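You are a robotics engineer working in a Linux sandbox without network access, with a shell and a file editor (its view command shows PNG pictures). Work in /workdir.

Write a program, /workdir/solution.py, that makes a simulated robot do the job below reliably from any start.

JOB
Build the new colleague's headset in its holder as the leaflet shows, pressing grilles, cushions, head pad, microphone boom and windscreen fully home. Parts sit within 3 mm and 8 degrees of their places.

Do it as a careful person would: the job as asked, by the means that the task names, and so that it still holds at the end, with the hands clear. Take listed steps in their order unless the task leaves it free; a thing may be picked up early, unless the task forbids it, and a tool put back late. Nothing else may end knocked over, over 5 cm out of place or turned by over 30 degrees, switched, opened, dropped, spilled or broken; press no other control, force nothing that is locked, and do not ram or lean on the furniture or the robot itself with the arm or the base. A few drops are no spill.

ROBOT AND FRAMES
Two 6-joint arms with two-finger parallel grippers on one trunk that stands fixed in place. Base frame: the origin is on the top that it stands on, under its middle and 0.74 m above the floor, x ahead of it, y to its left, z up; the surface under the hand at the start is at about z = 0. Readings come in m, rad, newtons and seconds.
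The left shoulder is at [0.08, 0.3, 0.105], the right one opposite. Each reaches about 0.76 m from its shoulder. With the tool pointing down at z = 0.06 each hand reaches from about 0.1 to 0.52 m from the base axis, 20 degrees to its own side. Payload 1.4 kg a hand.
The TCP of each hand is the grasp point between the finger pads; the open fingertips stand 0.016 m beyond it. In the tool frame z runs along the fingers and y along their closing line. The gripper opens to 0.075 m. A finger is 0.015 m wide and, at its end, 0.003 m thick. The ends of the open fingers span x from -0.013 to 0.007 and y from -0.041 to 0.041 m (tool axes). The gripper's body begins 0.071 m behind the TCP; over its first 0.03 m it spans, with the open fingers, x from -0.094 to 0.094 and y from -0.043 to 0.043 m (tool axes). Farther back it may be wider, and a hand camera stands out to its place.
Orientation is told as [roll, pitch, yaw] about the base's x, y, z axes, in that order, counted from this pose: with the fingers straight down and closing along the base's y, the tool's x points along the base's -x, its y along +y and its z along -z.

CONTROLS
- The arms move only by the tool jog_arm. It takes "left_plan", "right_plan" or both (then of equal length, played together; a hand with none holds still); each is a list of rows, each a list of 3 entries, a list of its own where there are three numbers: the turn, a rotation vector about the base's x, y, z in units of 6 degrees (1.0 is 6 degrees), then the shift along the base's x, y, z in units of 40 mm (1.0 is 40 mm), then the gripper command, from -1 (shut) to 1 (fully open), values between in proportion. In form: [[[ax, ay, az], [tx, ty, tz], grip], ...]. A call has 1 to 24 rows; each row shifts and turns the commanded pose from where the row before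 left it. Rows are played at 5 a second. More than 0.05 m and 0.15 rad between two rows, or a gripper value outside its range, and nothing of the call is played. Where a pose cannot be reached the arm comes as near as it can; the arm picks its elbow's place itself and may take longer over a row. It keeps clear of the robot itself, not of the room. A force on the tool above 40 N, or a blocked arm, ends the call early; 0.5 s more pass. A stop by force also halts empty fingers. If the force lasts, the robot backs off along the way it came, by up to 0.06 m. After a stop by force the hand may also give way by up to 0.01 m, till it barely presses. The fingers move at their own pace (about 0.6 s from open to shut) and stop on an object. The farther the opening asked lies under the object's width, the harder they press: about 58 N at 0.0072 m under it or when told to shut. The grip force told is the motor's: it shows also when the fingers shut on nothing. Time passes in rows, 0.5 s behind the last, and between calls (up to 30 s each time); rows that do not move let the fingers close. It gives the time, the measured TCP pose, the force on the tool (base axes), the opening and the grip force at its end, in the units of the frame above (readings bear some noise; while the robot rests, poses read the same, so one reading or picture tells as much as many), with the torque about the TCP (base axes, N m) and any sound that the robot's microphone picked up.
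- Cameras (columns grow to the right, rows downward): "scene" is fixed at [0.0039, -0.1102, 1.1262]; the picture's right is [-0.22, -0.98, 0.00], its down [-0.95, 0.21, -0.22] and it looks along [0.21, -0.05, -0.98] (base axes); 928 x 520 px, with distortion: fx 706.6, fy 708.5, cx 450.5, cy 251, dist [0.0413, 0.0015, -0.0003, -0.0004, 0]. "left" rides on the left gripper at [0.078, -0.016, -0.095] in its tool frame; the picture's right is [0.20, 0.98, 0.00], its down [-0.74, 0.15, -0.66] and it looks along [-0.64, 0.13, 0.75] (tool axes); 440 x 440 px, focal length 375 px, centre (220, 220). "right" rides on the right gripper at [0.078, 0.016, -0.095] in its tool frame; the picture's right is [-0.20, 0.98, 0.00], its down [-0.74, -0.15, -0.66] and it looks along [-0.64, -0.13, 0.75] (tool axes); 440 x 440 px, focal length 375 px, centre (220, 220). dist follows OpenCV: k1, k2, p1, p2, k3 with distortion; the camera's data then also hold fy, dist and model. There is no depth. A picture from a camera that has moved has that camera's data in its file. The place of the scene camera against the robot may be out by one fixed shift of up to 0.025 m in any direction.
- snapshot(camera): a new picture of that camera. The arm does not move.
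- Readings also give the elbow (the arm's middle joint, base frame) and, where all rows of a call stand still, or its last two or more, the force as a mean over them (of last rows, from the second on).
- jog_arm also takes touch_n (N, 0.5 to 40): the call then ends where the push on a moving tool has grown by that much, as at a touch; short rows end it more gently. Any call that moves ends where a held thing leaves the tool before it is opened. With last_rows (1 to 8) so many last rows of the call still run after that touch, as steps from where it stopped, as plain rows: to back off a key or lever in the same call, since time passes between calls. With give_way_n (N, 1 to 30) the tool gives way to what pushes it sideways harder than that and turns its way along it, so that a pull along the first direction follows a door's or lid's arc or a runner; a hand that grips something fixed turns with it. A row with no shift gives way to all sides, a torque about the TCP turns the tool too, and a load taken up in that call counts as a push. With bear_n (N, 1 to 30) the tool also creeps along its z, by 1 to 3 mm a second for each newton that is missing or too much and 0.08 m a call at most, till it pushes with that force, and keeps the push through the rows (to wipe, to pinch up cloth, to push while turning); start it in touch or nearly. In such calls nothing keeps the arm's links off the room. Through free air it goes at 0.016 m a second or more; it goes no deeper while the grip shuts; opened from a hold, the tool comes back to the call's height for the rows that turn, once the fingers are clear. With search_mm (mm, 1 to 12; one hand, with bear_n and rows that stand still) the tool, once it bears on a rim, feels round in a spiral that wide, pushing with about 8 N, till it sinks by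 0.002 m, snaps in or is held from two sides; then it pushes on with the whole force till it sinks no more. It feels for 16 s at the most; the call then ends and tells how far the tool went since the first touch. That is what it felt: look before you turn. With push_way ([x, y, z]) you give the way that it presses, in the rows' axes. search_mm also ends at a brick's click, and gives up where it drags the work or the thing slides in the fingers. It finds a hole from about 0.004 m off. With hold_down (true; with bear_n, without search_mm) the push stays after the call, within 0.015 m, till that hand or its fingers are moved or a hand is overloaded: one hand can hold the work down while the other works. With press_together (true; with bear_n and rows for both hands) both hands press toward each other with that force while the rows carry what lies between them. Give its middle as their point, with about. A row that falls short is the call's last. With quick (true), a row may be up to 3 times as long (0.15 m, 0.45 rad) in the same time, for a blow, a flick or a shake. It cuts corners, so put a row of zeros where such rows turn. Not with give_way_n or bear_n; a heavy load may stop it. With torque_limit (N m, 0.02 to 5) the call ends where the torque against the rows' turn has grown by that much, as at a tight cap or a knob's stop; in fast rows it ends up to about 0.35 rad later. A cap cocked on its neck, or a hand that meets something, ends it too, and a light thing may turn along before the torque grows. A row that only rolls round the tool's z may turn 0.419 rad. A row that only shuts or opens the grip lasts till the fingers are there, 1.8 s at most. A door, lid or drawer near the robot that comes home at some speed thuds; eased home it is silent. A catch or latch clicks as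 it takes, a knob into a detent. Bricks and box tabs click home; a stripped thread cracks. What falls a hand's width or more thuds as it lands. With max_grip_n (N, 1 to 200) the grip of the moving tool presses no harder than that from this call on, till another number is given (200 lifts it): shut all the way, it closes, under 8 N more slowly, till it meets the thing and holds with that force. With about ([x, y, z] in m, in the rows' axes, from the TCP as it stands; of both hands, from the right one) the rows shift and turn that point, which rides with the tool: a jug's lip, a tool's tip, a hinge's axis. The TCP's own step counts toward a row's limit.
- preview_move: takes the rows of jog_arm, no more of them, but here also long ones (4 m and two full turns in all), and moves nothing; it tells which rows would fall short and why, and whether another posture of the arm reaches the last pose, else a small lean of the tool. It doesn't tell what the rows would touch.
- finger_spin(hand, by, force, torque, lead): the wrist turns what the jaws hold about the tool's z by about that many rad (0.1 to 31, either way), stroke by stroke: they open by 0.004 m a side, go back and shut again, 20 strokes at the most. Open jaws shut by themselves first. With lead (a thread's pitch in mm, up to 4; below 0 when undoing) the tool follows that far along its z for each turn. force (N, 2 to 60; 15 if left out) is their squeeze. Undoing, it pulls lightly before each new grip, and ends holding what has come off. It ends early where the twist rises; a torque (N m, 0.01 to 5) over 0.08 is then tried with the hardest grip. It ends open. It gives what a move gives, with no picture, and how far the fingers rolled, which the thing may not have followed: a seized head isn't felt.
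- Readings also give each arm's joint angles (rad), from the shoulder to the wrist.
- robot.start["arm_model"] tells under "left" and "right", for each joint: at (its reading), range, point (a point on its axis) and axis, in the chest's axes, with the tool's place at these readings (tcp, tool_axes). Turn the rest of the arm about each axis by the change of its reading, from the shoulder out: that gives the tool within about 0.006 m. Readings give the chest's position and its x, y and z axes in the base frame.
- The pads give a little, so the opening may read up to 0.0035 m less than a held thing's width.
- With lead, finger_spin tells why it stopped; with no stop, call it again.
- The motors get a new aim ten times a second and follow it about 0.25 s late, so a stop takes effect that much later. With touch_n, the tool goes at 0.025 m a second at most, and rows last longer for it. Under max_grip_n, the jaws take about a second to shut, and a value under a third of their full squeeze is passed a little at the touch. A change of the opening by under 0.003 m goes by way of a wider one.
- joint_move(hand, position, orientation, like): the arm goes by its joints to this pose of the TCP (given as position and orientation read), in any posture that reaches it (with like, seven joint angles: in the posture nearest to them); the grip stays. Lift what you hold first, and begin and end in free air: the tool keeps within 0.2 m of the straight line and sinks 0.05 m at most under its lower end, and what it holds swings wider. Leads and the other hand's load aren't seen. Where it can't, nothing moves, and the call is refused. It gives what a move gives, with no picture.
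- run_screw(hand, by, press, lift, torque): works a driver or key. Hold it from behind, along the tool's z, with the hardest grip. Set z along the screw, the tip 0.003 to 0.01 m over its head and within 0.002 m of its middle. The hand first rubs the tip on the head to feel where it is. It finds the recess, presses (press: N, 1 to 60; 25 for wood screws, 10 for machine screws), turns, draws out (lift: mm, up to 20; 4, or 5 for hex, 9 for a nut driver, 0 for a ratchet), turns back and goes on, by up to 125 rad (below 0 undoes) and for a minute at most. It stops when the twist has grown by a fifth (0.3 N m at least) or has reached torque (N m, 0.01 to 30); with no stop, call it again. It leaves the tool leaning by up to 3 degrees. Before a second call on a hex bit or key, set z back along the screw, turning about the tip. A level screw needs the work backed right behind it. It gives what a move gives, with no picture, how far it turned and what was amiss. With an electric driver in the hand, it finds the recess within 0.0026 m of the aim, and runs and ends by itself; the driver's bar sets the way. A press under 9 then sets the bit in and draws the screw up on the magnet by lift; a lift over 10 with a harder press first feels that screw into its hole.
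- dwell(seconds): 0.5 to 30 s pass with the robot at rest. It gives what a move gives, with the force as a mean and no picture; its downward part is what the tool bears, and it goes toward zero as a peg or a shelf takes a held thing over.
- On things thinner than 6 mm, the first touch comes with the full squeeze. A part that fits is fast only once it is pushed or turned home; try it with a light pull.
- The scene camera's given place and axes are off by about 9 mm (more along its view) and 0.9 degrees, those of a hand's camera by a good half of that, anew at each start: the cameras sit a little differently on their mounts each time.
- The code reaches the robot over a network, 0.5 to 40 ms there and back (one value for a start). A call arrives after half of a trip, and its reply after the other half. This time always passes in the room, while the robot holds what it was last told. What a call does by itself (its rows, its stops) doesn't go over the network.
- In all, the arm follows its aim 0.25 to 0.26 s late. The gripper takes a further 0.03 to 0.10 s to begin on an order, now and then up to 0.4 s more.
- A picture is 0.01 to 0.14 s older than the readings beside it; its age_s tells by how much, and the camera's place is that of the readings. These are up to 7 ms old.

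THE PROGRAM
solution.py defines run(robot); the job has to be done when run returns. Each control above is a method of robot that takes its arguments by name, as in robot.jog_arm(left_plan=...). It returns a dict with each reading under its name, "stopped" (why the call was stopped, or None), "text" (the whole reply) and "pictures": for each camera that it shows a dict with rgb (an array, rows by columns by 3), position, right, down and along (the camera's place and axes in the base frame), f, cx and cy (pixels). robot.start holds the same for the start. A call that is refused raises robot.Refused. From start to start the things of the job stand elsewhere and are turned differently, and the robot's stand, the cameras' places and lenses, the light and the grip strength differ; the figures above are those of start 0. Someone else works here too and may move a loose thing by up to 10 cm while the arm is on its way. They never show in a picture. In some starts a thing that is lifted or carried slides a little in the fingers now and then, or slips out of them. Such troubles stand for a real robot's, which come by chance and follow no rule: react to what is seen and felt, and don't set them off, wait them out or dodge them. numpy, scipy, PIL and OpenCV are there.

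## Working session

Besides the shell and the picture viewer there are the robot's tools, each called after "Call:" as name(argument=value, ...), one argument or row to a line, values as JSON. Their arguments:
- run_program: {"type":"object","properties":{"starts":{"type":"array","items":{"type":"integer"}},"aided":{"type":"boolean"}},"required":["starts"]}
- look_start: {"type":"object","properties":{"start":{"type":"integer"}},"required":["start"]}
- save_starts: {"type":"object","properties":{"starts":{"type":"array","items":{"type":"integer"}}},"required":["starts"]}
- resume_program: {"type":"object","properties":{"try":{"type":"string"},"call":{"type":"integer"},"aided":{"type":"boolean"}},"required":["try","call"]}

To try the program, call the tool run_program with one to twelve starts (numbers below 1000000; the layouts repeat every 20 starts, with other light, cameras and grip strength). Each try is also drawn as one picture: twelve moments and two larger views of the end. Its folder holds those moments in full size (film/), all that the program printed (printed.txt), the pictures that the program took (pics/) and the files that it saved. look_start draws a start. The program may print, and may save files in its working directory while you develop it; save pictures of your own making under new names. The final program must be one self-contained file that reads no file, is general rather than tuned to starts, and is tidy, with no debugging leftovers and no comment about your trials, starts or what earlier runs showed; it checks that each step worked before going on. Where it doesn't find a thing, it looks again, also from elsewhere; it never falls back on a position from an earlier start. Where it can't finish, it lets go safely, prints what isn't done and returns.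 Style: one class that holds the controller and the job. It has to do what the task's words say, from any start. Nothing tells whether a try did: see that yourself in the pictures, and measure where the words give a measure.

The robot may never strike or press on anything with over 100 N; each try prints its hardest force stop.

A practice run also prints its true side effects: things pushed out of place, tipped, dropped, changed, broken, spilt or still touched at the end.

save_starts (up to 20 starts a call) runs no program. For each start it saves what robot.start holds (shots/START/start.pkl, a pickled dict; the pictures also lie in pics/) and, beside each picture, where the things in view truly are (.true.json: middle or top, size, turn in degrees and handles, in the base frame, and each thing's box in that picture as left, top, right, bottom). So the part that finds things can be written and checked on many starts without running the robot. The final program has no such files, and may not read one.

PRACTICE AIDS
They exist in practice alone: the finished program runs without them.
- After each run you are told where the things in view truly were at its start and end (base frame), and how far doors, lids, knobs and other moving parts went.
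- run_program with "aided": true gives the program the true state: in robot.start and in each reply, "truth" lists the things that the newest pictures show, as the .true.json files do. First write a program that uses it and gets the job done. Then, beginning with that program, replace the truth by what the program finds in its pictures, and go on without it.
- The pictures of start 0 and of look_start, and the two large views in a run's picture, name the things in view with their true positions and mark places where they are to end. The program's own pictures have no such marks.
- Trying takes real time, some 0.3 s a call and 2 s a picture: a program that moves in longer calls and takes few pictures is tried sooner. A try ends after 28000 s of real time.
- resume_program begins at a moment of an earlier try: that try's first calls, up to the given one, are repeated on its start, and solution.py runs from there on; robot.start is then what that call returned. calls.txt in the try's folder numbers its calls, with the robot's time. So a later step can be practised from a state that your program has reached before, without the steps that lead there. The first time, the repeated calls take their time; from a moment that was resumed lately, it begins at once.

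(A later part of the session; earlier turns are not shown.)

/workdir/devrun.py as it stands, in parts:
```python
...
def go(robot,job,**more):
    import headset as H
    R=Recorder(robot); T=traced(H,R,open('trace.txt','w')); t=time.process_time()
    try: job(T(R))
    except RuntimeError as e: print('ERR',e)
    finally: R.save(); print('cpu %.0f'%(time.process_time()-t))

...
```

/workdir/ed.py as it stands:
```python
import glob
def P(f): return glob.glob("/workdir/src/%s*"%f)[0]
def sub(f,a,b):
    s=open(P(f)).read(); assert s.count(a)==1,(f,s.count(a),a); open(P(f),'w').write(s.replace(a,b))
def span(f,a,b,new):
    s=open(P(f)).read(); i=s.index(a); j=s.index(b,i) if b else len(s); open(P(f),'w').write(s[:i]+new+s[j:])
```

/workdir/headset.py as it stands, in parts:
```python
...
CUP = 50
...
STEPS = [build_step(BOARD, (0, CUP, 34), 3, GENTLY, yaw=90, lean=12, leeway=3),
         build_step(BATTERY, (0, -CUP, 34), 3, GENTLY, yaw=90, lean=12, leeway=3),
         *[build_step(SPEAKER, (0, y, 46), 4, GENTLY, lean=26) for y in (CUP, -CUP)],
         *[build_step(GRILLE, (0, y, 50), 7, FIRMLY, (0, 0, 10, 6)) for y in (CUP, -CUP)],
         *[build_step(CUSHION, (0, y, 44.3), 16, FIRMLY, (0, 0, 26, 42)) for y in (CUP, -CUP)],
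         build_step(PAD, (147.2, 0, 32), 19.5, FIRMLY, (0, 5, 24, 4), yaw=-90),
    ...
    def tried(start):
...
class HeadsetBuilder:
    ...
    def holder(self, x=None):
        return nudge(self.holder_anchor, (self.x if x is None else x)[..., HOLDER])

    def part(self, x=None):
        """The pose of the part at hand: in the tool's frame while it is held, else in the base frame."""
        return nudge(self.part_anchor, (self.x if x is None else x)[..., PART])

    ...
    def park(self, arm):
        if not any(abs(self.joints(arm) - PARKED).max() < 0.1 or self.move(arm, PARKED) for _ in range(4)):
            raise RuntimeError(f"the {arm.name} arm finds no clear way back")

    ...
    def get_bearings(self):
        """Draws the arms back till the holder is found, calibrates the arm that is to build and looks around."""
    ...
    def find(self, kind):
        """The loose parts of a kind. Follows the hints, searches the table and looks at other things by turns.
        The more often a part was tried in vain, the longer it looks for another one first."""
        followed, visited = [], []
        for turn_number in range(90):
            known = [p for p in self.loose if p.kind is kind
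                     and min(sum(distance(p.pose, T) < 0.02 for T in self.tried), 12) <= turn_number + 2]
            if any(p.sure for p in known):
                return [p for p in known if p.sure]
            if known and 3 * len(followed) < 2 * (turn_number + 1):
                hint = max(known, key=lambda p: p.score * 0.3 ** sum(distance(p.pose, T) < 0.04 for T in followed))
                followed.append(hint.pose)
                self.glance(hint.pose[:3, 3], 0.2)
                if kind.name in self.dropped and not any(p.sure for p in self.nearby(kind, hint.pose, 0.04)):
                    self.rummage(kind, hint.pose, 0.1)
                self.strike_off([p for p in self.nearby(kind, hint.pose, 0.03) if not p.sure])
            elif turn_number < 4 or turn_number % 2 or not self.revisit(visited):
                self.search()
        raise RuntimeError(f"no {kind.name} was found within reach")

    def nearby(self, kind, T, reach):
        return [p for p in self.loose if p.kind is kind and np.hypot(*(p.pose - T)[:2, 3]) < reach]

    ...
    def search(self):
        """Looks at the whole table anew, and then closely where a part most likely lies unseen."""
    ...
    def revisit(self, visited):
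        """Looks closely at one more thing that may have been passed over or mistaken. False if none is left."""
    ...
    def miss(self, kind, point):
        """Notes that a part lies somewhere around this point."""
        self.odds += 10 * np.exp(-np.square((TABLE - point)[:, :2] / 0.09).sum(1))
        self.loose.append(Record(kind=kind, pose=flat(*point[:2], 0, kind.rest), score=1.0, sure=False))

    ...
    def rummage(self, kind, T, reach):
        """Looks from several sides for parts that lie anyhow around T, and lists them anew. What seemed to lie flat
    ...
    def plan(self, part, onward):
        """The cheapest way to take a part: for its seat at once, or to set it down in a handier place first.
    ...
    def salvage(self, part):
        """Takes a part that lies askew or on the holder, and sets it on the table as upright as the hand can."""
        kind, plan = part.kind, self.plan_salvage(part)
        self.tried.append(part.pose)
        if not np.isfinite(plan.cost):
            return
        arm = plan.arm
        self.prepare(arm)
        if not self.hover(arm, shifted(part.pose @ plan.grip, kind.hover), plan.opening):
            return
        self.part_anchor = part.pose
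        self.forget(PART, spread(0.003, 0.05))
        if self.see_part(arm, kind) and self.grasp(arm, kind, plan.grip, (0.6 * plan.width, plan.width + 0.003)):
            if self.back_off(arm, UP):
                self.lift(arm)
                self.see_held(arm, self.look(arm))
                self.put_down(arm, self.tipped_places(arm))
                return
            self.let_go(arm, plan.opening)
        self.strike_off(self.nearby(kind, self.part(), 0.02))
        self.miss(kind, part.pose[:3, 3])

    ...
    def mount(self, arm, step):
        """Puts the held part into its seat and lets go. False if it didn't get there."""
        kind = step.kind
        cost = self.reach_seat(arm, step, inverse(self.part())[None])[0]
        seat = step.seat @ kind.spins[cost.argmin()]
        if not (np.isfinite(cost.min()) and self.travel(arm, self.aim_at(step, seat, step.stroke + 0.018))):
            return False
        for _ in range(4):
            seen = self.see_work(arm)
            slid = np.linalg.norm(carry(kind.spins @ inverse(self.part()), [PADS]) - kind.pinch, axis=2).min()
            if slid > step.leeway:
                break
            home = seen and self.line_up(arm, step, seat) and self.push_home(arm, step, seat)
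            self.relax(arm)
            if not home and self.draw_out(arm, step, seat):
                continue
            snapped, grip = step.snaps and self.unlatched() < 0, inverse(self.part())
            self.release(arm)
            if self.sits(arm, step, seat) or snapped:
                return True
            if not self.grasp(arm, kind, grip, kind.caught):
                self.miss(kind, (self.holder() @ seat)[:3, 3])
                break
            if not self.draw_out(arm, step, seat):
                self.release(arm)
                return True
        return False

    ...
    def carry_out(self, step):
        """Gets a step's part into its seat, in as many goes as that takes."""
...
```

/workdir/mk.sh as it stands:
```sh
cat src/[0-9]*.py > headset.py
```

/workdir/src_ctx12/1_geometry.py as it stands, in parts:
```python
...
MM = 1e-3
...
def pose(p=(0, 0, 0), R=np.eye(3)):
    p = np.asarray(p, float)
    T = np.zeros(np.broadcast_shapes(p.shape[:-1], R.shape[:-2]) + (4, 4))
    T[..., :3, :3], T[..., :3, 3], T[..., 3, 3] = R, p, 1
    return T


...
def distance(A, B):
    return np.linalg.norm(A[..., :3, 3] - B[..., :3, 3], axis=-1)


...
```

```bash
cd /workdir && grep -n "dropped\|^CUP\|CUP =" src/*.py | head -20 && python3 - <<'E'
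from ed import *
sub('6_','''            elif turn_number < 4 or turn_number % 2 or not self.revisit(visited):
                self.search()
''','''            elif kind.name in self.dropped and (turn_number - len(followed)) % 3 == 0:
                haunts = self.haunts(kind)
                self.rummage(kind, *haunts[(turn_number - len(followed)) // 3 % len(haunts)])
            elif turn_number < 4 or turn_number % 2 or not self.revisit(visited):
                self.search()
''')
sub('6_','''    def nearby(self, kind, T, reach):
''','''    def haunts(self, kind):
        """Around which poses, and how far, a dropped part may lie: where it was last and, if near, in the headset."""
        last, H = self.dropped[kind.name], self.holder()
        cups = sorted((H @ pose((0, side * CUP * MM, 0.04)) for side in (1, -1)), key=lambda T: distance(T, last))
        headset = [(cups[0], 0.04), (H @ pose((0.04, 0, 0.03)), 0.13), (cups[1], 0.04)]
        return [(last, 0.04), (last, 0.1)] + headset * (distance(last, H) < 0.25)

    def nearby(self, kind, T, reach):
''')
sub('6_','''        self.tried.append(part.pose)
        if not np.isfinite(plan.cost):
            return
        arm = plan.arm
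''','''        self.tried.append(part.pose)
        self.dropped[kind.name] = part.pose
        if not np.isfinite(plan.cost):
            return
        arm = plan.arm
''')
sub('7_','''                self.miss(kind, (self.holder() @ seat)[:3, 3])
                break
''','''                self.dropped[kind.name] = self.holder() @ seat
                self.miss(kind, (self.holder() @ seat)[:3, 3])
                break
''')
E
grep -n "def distance" -A4 src/1_geometry.py; grep -n "def grips_anyhow" -A32 src/*.py; sed -n 112,175p runs/059_start116/calls.txt | cut -c1-150
```

```text
src/2_shapes.py:53:CUP = 50
src/2_shapes.py:88:CUP_WALLS = [piece(carry(T, box(xs, ys, (40, 50))), None, 1) for side in (-1, 1)
src/4_control.py:40:        self.loose, self.mounted, self.tried, self.dropped = [], [], [], {}
src/5_seeing.py:187:            if kind.name in self.dropped:
src/5_seeing.py:189:                    score = 0.3 * np.exp(-distance(T, self.dropped[kind.name]) / 0.15)
src/6_handling.py:32:                if kind.name in self.dropped and not any(p.sure for p in self.nearby(kind, hint.pose, 0.04)):
src/6_handling.py:435:        self.dropped[kind.name] = below
src/6_handling.py:444:        if kind.name in self.dropped:
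73:def distance(A, B):
74-    return np.linalg.norm(A[..., :3, 3] - B[..., :3, 3], axis=-1)
75-
76-
77-def spread(shift, angle):
src/2_shapes.py:226:def grips_anyhow(kind, T):
src/2_shapes.py-227-    """For each way in which the fingers may close on a part that lies anyhow at T: its width, the grips and their cost,
src/2_shapes.py-228-    which is low for a deep, upright grip from which the hand can turn the part right."""
src/2_shapes.py-229-    ways = np.roll(ring(1, count=24), int(kind.lying), 1) if kind.round or kind.lying else np.r_[np.eye(3), -np.eye(3)]
src/2_shapes.py-230-    heights, tilts = np.arange(0, 0.007, 0.002), np.radians(np.arange(-48, 49, 6))
src/2_shapes.py-231-    for way in ways[abs(ways @ T[2, :3]) < 0.6]:
src/2_shapes.py-232-        x, y, z = T[:3, :3] @ way
src/2_shapes.py-233-        level = pose((T @ kind.core)[:3, 3]) @ spun(2, np.arctan2(-x, y)) @ spun(0, np.arcsin(z))
src/2_shapes.py-234-        tools = level @ pose(np.outer(heights, UP))[:, None] @ spun(1, tilts) @ DOWN @ pose(-PADS)
src/2_shapes.py-235-        after = slant(kind, spun(1, tilts)[:, None, None] @ DOWN @ inverse(tools) @ T).min(0)
src/2_shapes.py-236-        cost = 2 * after + 1 + tools[..., 2, 2] + 50 * heights[:, None] + abs(z)
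src/2_shapes.py-237-        width = kind.width if kind.round or kind.lying else kind.size @ abs(way)
src/2_shapes.py-238-        yield width, (inverse(T) @ tools).reshape(-1, 4, 4), cost.ravel()
src/2_shapes.py-239-
src/2_shapes.py-240-
src/2_shapes.py-241-def build_step(kind, place, stroke, forces, poke=None, yaw=0, way=-UP, lean=45, leeway=20, wobble=0):
src/2_shapes.py-242-    """place, yaw: a part's seat in the holder's frame; stroke, way: how far and which way it goes in; forces: the
src/2_shapes.py-243-    pushes (N) to try in turn; lean: how far the hand may lean there; leeway: how far the part may have slid in the
src/2_shapes.py-244-    fingers; wobble: by how much a stuck part is rocked. Parts that snap in have a poke: where on them the
src/2_shapes.py-245-    fingertips can press, and how far apart."""
src/2_shapes.py-246-    x, y, z = np.array(place) * MM
src/2_shapes.py-247-    return Record(kind=kind, seat=flat(x, y, yaw * DEG, z), stroke=stroke * MM, way=np.array(way, float), forces=forces,
src/2_shapes.py-248-                  snaps=poke is not None, poke=poke and np.array(poke) * MM, lean=lean * DEG, leeway=leeway * MM,
src/2_shapes.py-249-                  wobble=wobble * DEG)
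src/2_shapes.py-250-
src/2_shapes.py-251-
src/2_shapes.py-252-GENTLY, FIRMLY, PATIENTLY = (0, 2, 4), (0, 3, 6, 9, 12, 15, 18, 21), (0, 3, 5, *[7] * 5, *[10] * 6)
src/2_shapes.py-253-STEPS = [build_step(BOARD, (0, CUP, 34), 3, GENTLY, yaw=90, lean=12, leeway=3),
src/2_shapes.py-254-         build_step(BATTERY, (0, -CUP, 34), 3, GENTLY, yaw=90, lean=12, leeway=3),
src/2_shapes.py-255-         *[build_step(SPEAKER, (0, y, 46), 4, GENTLY, lean=26) for y in (CUP, -CUP)],
src/2_shapes.py-256-         *[build_step(GRILLE, (0, y, 50), 7, FIRMLY, (0, 0, 10, 6)) for y in (CUP, -CUP)],
src/2_shapes.py-257-         *[build_step(CUSHION, (0, y, 44.3), 16, FIRMLY, (0, 0, 26, 42)) for y in (CUP, -CUP)],
src/2_shapes.py-258-         build_step(PAD, (147.2, 0, 32), 19.5, FIRMLY, (0, 5, 24, 4), yaw=-90),
112 154.3 s snapshot
113 156.3 s jog_arm
114 157.8 s jog_arm
115 157.8 s snapshot
116 157.9 s preview_move
117 162.4 s jog_arm
118 163.9 s jog_arm
119 164.0 s preview_move
120 167.1 s jog_arm
121 167.1 s snapshot
122 167.2 s preview_move
123 172.6 s jog_arm
124 173.3 s jog_arm
125 173.3 s snapshot
126 173.9 s preview_move
127 179.2 s jog_arm
128 182.9 s jog_arm
129 182.9 s snapshot
130 185.5 s preview_move
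131 190.8 s jog_arm
132 190.8 s snapshot
133 190.9 s preview_move
134 195.1 s jog_arm
135 195.1 s snapshot
136 195.6 s preview_move
137 200.9 s jog_arm
138 204.6 s jog_arm
139 204.6 s snapshot
140 207.4 s preview_move
141 212.6 s jog_arm
142 212.6 s snapshot
143 213.0 s preview_move
144 217.8 s jog_arm
145 217.8 s snapshot
146 218.6 s preview_move
147 223.9 s jog_arm
148 226.0 s jog_arm
149 226.0 s snapshot
150 228.4 s preview_move
151 232.5 s jog_arm
152 232.5 s snapshot
153 233.7 s jog_arm
154 233.7 s snapshot
155 234.8 s jog_arm
156 234.8 s snapshot
157 235.8 s jog_arm
158 235.8 s snapshot
159 237.3 s jog_arm
160 237.3 s snapshot
161 238.9 s jog_arm
162 238.9 s snapshot
163 240.4 s jog_arm
164 240.4 s snapshot
165 242.0 s jog_arm
166 242.0 s snapshot
167 243.5 s jog_arm
168 245.1 s jog_arm
169 245.1 s preview_move
170 250.4 s jog_arm
171 250.4 s snapshot
172 251.4 s preview_move
173 256.8 s jog_arm
174 257.7 s jog_arm
175 257.7 s snapshot
```

```bash
cd /workdir && sh mk.sh && grep -n "def holder" -A4 src/4_control.py && cat > solution.py <<'E'
import sys; sys.path.insert(0,'/workdir')
from devrun import *
import headset as H
def job(b):
    b.get_bearings(); b.mounted=[H.STEPS[0]]
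    b.dropped['battery']=b.holder()@H.STEPS[1].seat
    b.loose=[p for p in b.loose if p.kind is not H.BATTERY]
    n=[0]; old=b.search
    def search():
        n[0]+=1
        if n[0]>8: raise RuntimeError('enough')
        old()
    b.search=search
    b.carry_out(H.STEPS[1])
    for a in b.arms: b.park(a)
def run(robot): go(robot,job)
E
```

```text
87:    def holder(self, x=None):
88-        return nudge(self.holder_anchor, (self.x if x is None else x)[..., HOLDER])
89-
90-    def part(self, x=None):
91-        """The pose of the part at hand: in the tool's frame while it is held, else in the base frame."""
```

Call:
resume_program(
  try="059_start116",
  call=171,
)

```text
start 116: the program crashed; ended at 250 s after 0 calls; force stops 0; side effects: none; picture: runs/060_start116/film.png
truly, at the start (base frame, m): radio board middle [0.158, -0.244, 0.006], turned -88.0 degrees; headset battery middle [0.2, -0.293, 0.006], turned -145.0 degrees; speaker middle [0.03, -0.471, 0.006], turned 110.0 degrees; speaker grille middle [0.214, 0.165, 0.005], turned 19.0 degrees; ear cushion middle [0.162, -0.037, 0.013], turned -17.0 degrees; speaker grille middle [0.268, -0.427, 0.005], turned 15.0 degrees; ear cushion middle [0.133, -0.619, 0.013], turned 46.0 degrees; head pad middle [0.462, -0.517, 0.012], turned -18.0 degrees; microphone boom middle [0.256, 0.035, 0.006], turned 32.0 degrees
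truly, at the end (base frame, m): radio board middle [0.281, -0.15, 0.04], turned -90.0 degrees; headset battery middle [0.279, -0.25, 0.041], turned -100.0 degrees; speaker middle [0.03, -0.471, 0.006], turned 110.0 degrees; speaker grille middle [0.214, 0.165, 0.005], turned 19.0 degrees; ear cushion middle [0.162, -0.037, 0.013], turned -17.0 degrees; speaker grille middle [0.268, -0.427, 0.005], turned 15.0 degrees; ear cushion middle [0.133, -0.619, 0.013], turned 46.0 degrees; head pad middle [0.462, -0.517, 0.012], turned -18.0 degrees; microphone boom middle [0.256, 0.035, 0.006], turned 32.0 degrees; headset frame middle [0.335, -0.2, 0.041], turned -90.0 degrees; leaflet middle [0.565, -0.133, 0.133], turned -90.0 degrees
cpu 0
Traceback (most recent call last):
  File "solution.py", line 16, in run
    def run(robot): go(robot,job)
                    ~~^^^^^^^^^^^
  File "/workdir/devrun.py", line 103, in go
    try: job(T(R))
         ~~~^^^^^^
  File "solution.py", line 5, in job
    b.get_bearings(); b.mounted=[H.STEPS[0]]
    ~~~~~~~~~~~~~~^^
  File "/workdir/headset.py", line 1405, in get_bearings
    scenes, seen = [self.overview(view_of(self.reading["pictures"]["scene"]))], None
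                                          ~~~~~~~~~~~~~~~~~~~~~~~~^^^^^^^^^
KeyError: 'scene'
```

```bash
cd /workdir && sed -n 25,50p src/4_control.py && grep -n "def get_bearings" -A32 src/5_seeing.py
```

```text
def row(step, opening):
    """A row of a plan, in the robot's units."""
    return [list(step[3:] / (6 * DEG)), list(step[:3] / 0.04), 2 * opening / OPEN - 1]


class HeadsetBuilder:
    """Finds the holder and the parts, calibrates the arms by what their cameras see, and builds the headset."""

    def __init__(self, robot):
        self.robot, self.reading = robot, robot.start
        self.arms = [self.new_arm("left", -1, 0), self.new_arm("right", 1, 30)]
        self.x = np.zeros(72)
        self.P = np.diag(np.r_[ARM_DOUBT, ARM_DOUBT, np.zeros(12)] ** 2)
        self.holder_anchor = self.part_anchor = self.leaflet = self.scene_eye = None
        self.loose, self.mounted, self.tried, self.dropped = [], [], [], {}
        self.snaps = self.pops = 0
        self.bare, self.odds = np.zeros(len(TABLE), bool), np.ones(len(TABLE))
        self.random = np.random.default_rng(0)

    def new_arm(self, name, side, first):
        eye = Rotation.from_matrix([[-0.2018 * side, -0.7395, -0.6422], [0.9794, -0.1524 * side, -0.1323 * side],
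                                    [0, -0.6557, 0.755]]).as_matrix()
        arm = Record(name=name, side=side, first=first, eye=pose((0.078, 0.016 * side, -0.095), eye), grip=OPEN,
                     model=arm_model(self.reading["arm_model"][name], self.reading["chest position"]),
                     held=None, caught=None, calibrated=False, lag=0.7 * FRICTION, barred=[])
211:    def get_bearings(self):
212-        """Draws the arms back till the holder is found, calibrates the arm that is to build and looks around."""
213-        scenes, seen = [self.overview(view_of(self.reading["pictures"]["scene"]))], None
214-        for posture in LOOKOUTS:
215-            for arm in self.arms:
216-                q = self.joints(arm)
217-                self.follow(arm, [q, np.r_[min(q[0] - 0.4, (q[0] + posture[0]) / 2), q[1:]], posture])
218-            scenes.insert(0, self.overview())
219-            for scene in scenes:
220-                seen = self.find_holder(scene) if seen is None else seen
221-            for arm in self.arms:
222-                if self.holder_anchor is None:
223-                    self.find_holder(self.look(arm))
224-            if self.holder_anchor is not None:
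225-                break
226-        else:
227-            raise RuntimeError("the holder wasn't found")
228-        arm = self.arms[self.radii(self.holder()[:3, 3]).argmin()]
229-        self.prepare(arm)
230-        self.find_leaflet(arm)
231-        self.scene_eye = inverse(self.holder()) @ scenes[0].camera if seen is None else inverse(seen)
232-        for scene in scenes[::-1]:
233-            scene.camera = self.holder() @ self.scene_eye
234-            self.survey(scene)
```

```bash
cd /workdir && sed -i 's/    b.get_bearings(); b.mounted/    b.reading={**b.reading,"pictures":b.robot.snapshot(camera="scene")["pictures"]}; b.get_bearings(); b.mounted/' solution.py && cat solution.py | head -6
```

```text
import sys; sys.path.insert(0,'/workdir')
from devrun import *
import headset as H
def job(b):
    b.reading={**b.reading,"pictures":b.robot.snapshot(camera="scene")["pictures"]}; b.get_bearings(); b.mounted=[H.STEPS[0]]
    b.dropped['battery']=b.holder()@H.STEPS[1].seat
```

Call:
resume_program(
  try="059_start116",
  call=171,
)

```text
start 116: the program crashed; ended at 290 s after 21 calls; force stops 0; side effects: none; picture: runs/061_start116/film.png
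truly, at the start (base frame, m): radio board middle [0.158, -0.244, 0.006], turned -88.0 degrees; headset battery middle [0.2, -0.293, 0.006], turned -145.0 degrees; speaker middle [0.03, -0.471, 0.006], turned 110.0 degrees; speaker grille middle [0.214, 0.165, 0.005], turned 19.0 degrees; ear cushion middle [0.162, -0.037, 0.013], turned -17.0 degrees; speaker grille middle [0.268, -0.427, 0.005], turned 15.0 degrees; ear cushion middle [0.133, -0.619, 0.013], turned 46.0 degrees; head pad middle [0.462, -0.517, 0.012], turned -18.0 degrees; microphone boom middle [0.256, 0.035, 0.006], turned 32.0 degrees
truly, at the end (base frame, m): radio board middle [0.281, -0.15, 0.04], turned -90.0 degrees; headset battery middle [0.279, -0.25, 0.041], turned -100.0 degrees; speaker middle [0.03, -0.471, 0.006], turned 110.0 degrees; speaker grille middle [0.214, 0.165, 0.005], turned 19.0 degrees; ear cushion middle [0.162, -0.037, 0.013], turned -17.0 degrees; speaker grille middle [0.268, -0.427, 0.005], turned 15.0 degrees; ear cushion middle [0.133, -0.619, 0.013], turned 46.0 degrees; head pad middle [0.462, -0.517, 0.012], turned -18.0 degrees; microphone boom middle [0.256, 0.035, 0.006], turned 32.0 degrees; headset frame middle [0.335, -0.2, 0.041], turned -90.0 degrees; leaflet middle [0.565, -0.133, 0.133], turned -90.0 degrees
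cpu 7
Traceback (most recent call last):
  File "solution.py", line 16, in run
    def run(robot): go(robot,job)
                    ~~^^^^^^^^^^^
  File "/workdir/devrun.py", line 103, in go
    try: job(T(R))
         ~~~^^^^^^
  File "solution.py", line 14, in job
    b.carry_out(H.STEPS[1])
    ~~~~~~~~~~~^^^^^^^^^^^^
  File "/workdir/devrun.py", line 91, in g
    d=' '.join(getattr(getattr(v,'kind',v),'name','') for v in a if not isinstance(v,(np.ndarray,list))); log('>',name,d); r=f(s,*a,**k)
                                                                                                                             ~^^^^^^^^^^
  File "/workdir/headset.py", line 2087, in carry_out
    arm = self.fetch(step, 0.02 * attempt)
  File "/workdir/headset.py", line 1880, in fetch
    kind, parts = step.kind, self.find(step.kind)
                             ~~~~~~~~~^^^^^^^^^^^
  File "/workdir/headset.py", line 1462, in find
    haunts = self.haunts(kind)
  File "/workdir/headset.py", line 1473, in haunts
    return [(last, 0.04), (last, 0.1)] + headset * (distance(last, H) < 0.25)
                                         ~~~~~~~~^~~~~~~~~~~~~~~~~~~~~~~~~~~~
TypeError: can't multiply sequence by non-int of type 'numpy.bool'
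```

```bash
cd /workdir && python3 - <<'E'
from ed import *
sub('6_',"headset * (distance(last, H) < 0.25)","(headset if distance(last, H) < 0.25 else [])")
E
sh mk.sh
```

```text
(no output)
```

Call:
resume_program(
  try="059_start116",
  call=171,
)

```text
start 116: the program crashed; ended at 324 s after 41 calls; force stops 0; side effects: none; picture: runs/062_start116/film.png
truly, at the start (base frame, m): radio board middle [0.158, -0.244, 0.006], turned -88.0 degrees; headset battery middle [0.2, -0.293, 0.006], turned -145.0 degrees; speaker middle [0.03, -0.471, 0.006], turned 110.0 degrees; speaker grille middle [0.214, 0.165, 0.005], turned 19.0 degrees; ear cushion middle [0.162, -0.037, 0.013], turned -17.0 degrees; speaker grille middle [0.268, -0.427, 0.005], turned 15.0 degrees; ear cushion middle [0.133, -0.619, 0.013], turned 46.0 degrees; head pad middle [0.462, -0.517, 0.012], turned -18.0 degrees; microphone boom middle [0.256, 0.035, 0.006], turned 32.0 degrees
truly, at the end (base frame, m): radio board middle [0.281, -0.15, 0.04], turned -90.0 degrees; headset battery middle [0.279, -0.25, 0.041], turned -100.0 degrees; speaker middle [0.289, 0.229, 0.006], turned -23.0 degrees; speaker middle [0.03, -0.471, 0.006], turned 110.0 degrees; speaker grille middle [0.214, 0.165, 0.005], turned 19.0 degrees; ear cushion middle [0.162, -0.037, 0.013], turned -17.0 degrees; speaker grille middle [0.268, -0.427, 0.005], turned 15.0 degrees; ear cushion middle [0.133, -0.619, 0.013], turned 46.0 degrees; head pad middle [0.462, -0.517, 0.012], turned -18.0 degrees; microphone boom middle [0.256, 0.035, 0.006], turned 32.0 degrees; headset frame middle [0.335, -0.2, 0.041], turned -90.0 degrees; leaflet middle [0.565, -0.133, 0.133],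 turned -90.0 degrees
cpu 14
Traceback (most recent call last):
  File "solution.py", line 16, in run
    def run(robot): go(robot,job)
                    ~~^^^^^^^^^^^
  File "/workdir/devrun.py", line 103, in go
    try: job(T(R))
         ~~~^^^^^^
  File "solution.py", line 14, in job
    b.carry_out(H.STEPS[1])
    ~~~~~~~~~~~^^^^^^^^^^^^
  File "/workdir/devrun.py", line 91, in g
    d=' '.join(getattr(getattr(v,'kind',v),'name','') for v in a if not isinstance(v,(np.ndarray,list))); log('>',name,d); r=f(s,*a,**k)
                                                                                                                             ~^^^^^^^^^^
  File "/workdir/headset.py", line 2087, in carry_out
    arm = self.fetch(step, 0.02 * attempt)
  File "/workdir/headset.py", line 1886, in fetch
    self.salvage(parts[0])
    ~~~~~~~~~~~~^^^^^^^^^^
  File "/workdir/devrun.py", line 91, in g
    d=' '.join(getattr(getattr(v,'kind',v),'name','') for v in a if not isinstance(v,(np.ndarray,list))); log('>',name,d); r=f(s,*a,**k)
                                                                                                                             ~^^^^^^^^^^
  File "/workdir/headset.py", line 1788, in salvage
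    kind, plan = part.kind, self.plan_salvage(part)
                            ~~~~~~~~~~~~~~~~~^^^^^^
  File "/workdir/devrun.py", line 78, in plan_salvage
    if os.path.basename(os.getcwd())!='tmp': dump(s,'v%d_%d'%(len(s.mounted),len(robot.calls)),False)
                                             ~~~~^^^^^^^^^^^^^^^^^^^^^^^^^^^^^^^^^^^^^^^^^^^^^^^^^^^^
  File "/workdir/devrun.py", line 116, in dump
    P(open(name+'.state','wb')).dump({k:v for k,v in vars(b).items() if k not in ('robot','mount','salvage','get_bearings','carry_out')}); b.log('STATE',name)
    ~~~~~~~~~~~~~~~~~~~~~~~~~~~~~~~~^^^^^^^^^^^^^^^^^^^^^^^^^^^^^^^^^^^^^^^^^^^^^^^^^^^^^^^^^^^^^^^^^^^^^^^^^^^^^^^^^^^^^^^^^^^^^^^^^^^^^
AttributeError: Can't get local object 'job.<locals>.search'
```

```bash
cd /workdir && cat runs/062_start116/trace.txt | tail -12; cat > solution.py <<'E'
import sys; sys.path.insert(0,'/workdir')
from devrun import *
import headset as H
def job(b):
    b.reading={**b.reading,"pictures":b.robot.snapshot(camera="scene")["pictures"]}; b.get_bearings(); b.mounted=[H.STEPS[0]]
    b.dropped['battery']=b.holder()@H.STEPS[1].seat
    b.loose=[p for p in b.loose if p.kind is not H.BATTERY]
    n=[0]; old=type(b).look_around
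    def la(s,*a):
        n[0]+=1
        if n[0]>12: raise RuntimeError('enough')
        return old(s,*a)
    type(b).look_around=la
    b.carry_out(H.STEPS[1])
    for a in b.arms: b.park(a)
def run(robot): go(robot,job)
E
```

```text
[21] > carry_out battery
[21] > rummage battery 
[24]   learn see_holder ok sup 0.69 n 746 surp 1 [-1.  -0.4  0.4  1.6 -0.6 -3. ]
[27]   learn see_holder ok sup 0.67 n 710 surp 1 [ 0.6 -0.3 -0.   2.8  0.   2.4]
[31]   learn see_holder ok sup 0.66 n 714 surp 3 [-0.5 -2.2 -1.4  3.8 -1.5  3.1]
[31]   LOCATE battery 0.04 3 | 15 [ -2. -50.  42.] slant 30 | -7 [ -5. -51.  60.] slant 117
[31] > rummage battery 
[34]   learn see_holder ok sup 0.73 n 676 surp 1 [ 0.9 -0.1 -0.2  0.   3.3 -2.5]
[37]   learn see_holder ok sup 0.67 n 706 surp 0 [ 0.5 -0.2 -0.3  0.4  1.9 -0.3]
[41]   learn see_holder ok sup 0.67 n 748 surp 2 [-1.  -1.2 -1.1  1.8 -2.5  2.3]
[41]   LOCATE battery 0.035 3 | 18 [ -2. -50.  42.] slant 28
[41] > salvage battery
```

Call:
resume_program(
  try="059_start116",
  call=171,
)

```text
start 116: the program ran to its end; ended at 632 s after 230 calls; force stops 0; side effects: none; picture: runs/063_start116/film.png
truly, at the start (base frame, m): radio board middle [0.158, -0.244, 0.006], turned -88.0 degrees; headset battery middle [0.2, -0.293, 0.006], turned -145.0 degrees; speaker middle [0.03, -0.471, 0.006], turned 110.0 degrees; speaker grille middle [0.214, 0.165, 0.005], turned 19.0 degrees; ear cushion middle [0.162, -0.037, 0.013], turned -17.0 degrees; speaker grille middle [0.268, -0.427, 0.005], turned 15.0 degrees; ear cushion middle [0.133, -0.619, 0.013], turned 46.0 degrees; head pad middle [0.462, -0.517, 0.012], turned -18.0 degrees; microphone boom middle [0.256, 0.035, 0.006], turned 32.0 degrees
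truly, at the end (base frame, m): radio board middle [0.28, -0.15, 0.04], turned -90.0 degrees; headset battery middle [0.279, -0.25, 0.04], turned 88.0 degrees; speaker middle [0.289, 0.229, 0.006], turned -23.0 degrees; speaker middle [0.03, -0.471, 0.006], turned 110.0 degrees; speaker grille middle [0.214, 0.165, 0.005], turned 19.0 degrees; ear cushion middle [0.162, -0.037, 0.013], turned -17.0 degrees; speaker grille middle [0.268, -0.427, 0.005], turned 15.0 degrees; ear cushion middle [0.133, -0.619, 0.013], turned 46.0 degrees; head pad middle [0.462, -0.517, 0.012], turned -18.0 degrees; microphone boom middle [0.256, 0.035, 0.006], turned 32.0 degrees; headset frame middle [0.334, -0.2, 0.041], turned -90.0 degrees
cpu 55
```

```bash
cd /workdir && grep -v "learn\|  work\|press " runs/063_start116/trace.txt | cut -c1-170 | tail -70
```

```text
[5] > calibrate right
[18] < calibrate True
[21] > carry_out battery
[21] > rummage battery 
[31]   LOCATE battery 0.04 3 | 12 [ -2. -50.  42.] slant 28 | -10 [ -8. -49.  62.] slant 112
[31] > search 
[32] > glance 
[32] > calibrate left
[49] < calibrate True
[53] < glance None
[53] < search None
[53] > search 
[54] > glance 
[60] < glance None
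[60] < search None
[60] > rummage battery 
[70]   LOCATE battery 0.1 3 | 18 [ -2. -49.  44.] slant 30 | -5 [ -1. -45.  63.] slant 104
[70] > rummage battery 
[81]   LOCATE battery 0.035 3 | 22 [ -2. -50.  42.] slant 27
[81] > salvage battery
[81] STATE v1_81
[81]   SALVAGE cost 0.48 right w 25 open 32 tilt 6
[100] < salvage None
[100] > glance 
[106] < glance None
[106] > rummage battery 
[119]   LOCATE battery 0.1 3 | 9 [ -2. -50.  41.] slant 26
[119] > rummage battery 
[130]   LOCATE battery 0.04 3 | 18 [ -2. -50.  42.] slant 29
[130] > rummage battery 
[140]   LOCATE battery 0.035 3 | 14 [ -2. -50.  42.] slant 29
[140] > salvage battery
[140] STATE v1_140
[140]   SALVAGE cost 0.95 right w 25 open 32 tilt 24
[154]   BACK True stayed 0.39 came 0.07 moved 8.8 w 24.0
[156] > put_down right
[163]   LETGO slant 16 w 24.0
[165] < put_down None
[165] < salvage None
[165] > glance 
[171] < glance None
[171] > rummage battery 
[182]   LOCATE battery 0.035 3 | 31 [-152.  266.    1.] slant 4
[182] > pick right battery
[194]   FEEL True shift 4.7 tip now 2.6 F [0.4, 3.7, 9.3] mount [ 0.1 -0.  -0.1]
[203] < pick True
[203] STATE s1_203
[203] > mount right battery
[207] > line_up right battery
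[213] < line_up True
[213] > push_home right battery
[221] < push_home True
[225]   BACK True stayed 0.69 came 0.09 moved 10.0 w 15.2
[227]   CHECK True battery 0.71 [0.1 0.6 0. ]
[227] < mount True
[227] < carry_out None
```

```bash
cd /workdir && cp headset.py headset064.py && cp headset.py solution.py && python3 -m pyflakes solution.py 2>&1 | head; awk 'length>120' solution.py | wc -l; grep -n "open(\|pickle\|import \|print(" solution.py
```

```text
python3.13: No module named pyflakes
0
2:import re
3:from types import SimpleNamespace as Record
5:import cv2
6:import numpy as np
7:from scipy.ndimage import grey_opening
8:from scipy.sparse.csgraph import dijkstra
9:from scipy.spatial.transform import Rotation
2068:            print("Pressed home, but perhaps not snapped in:", ", ".join(s.kind.name for s in doubted))
2106:            print(f"Stopped: {trouble}. Not mounted:", ", ".join(s.kind.name for s in STEPS[len(self.mounted):]))
2112:            print(f"The hands aren't clear: {trouble}")
```

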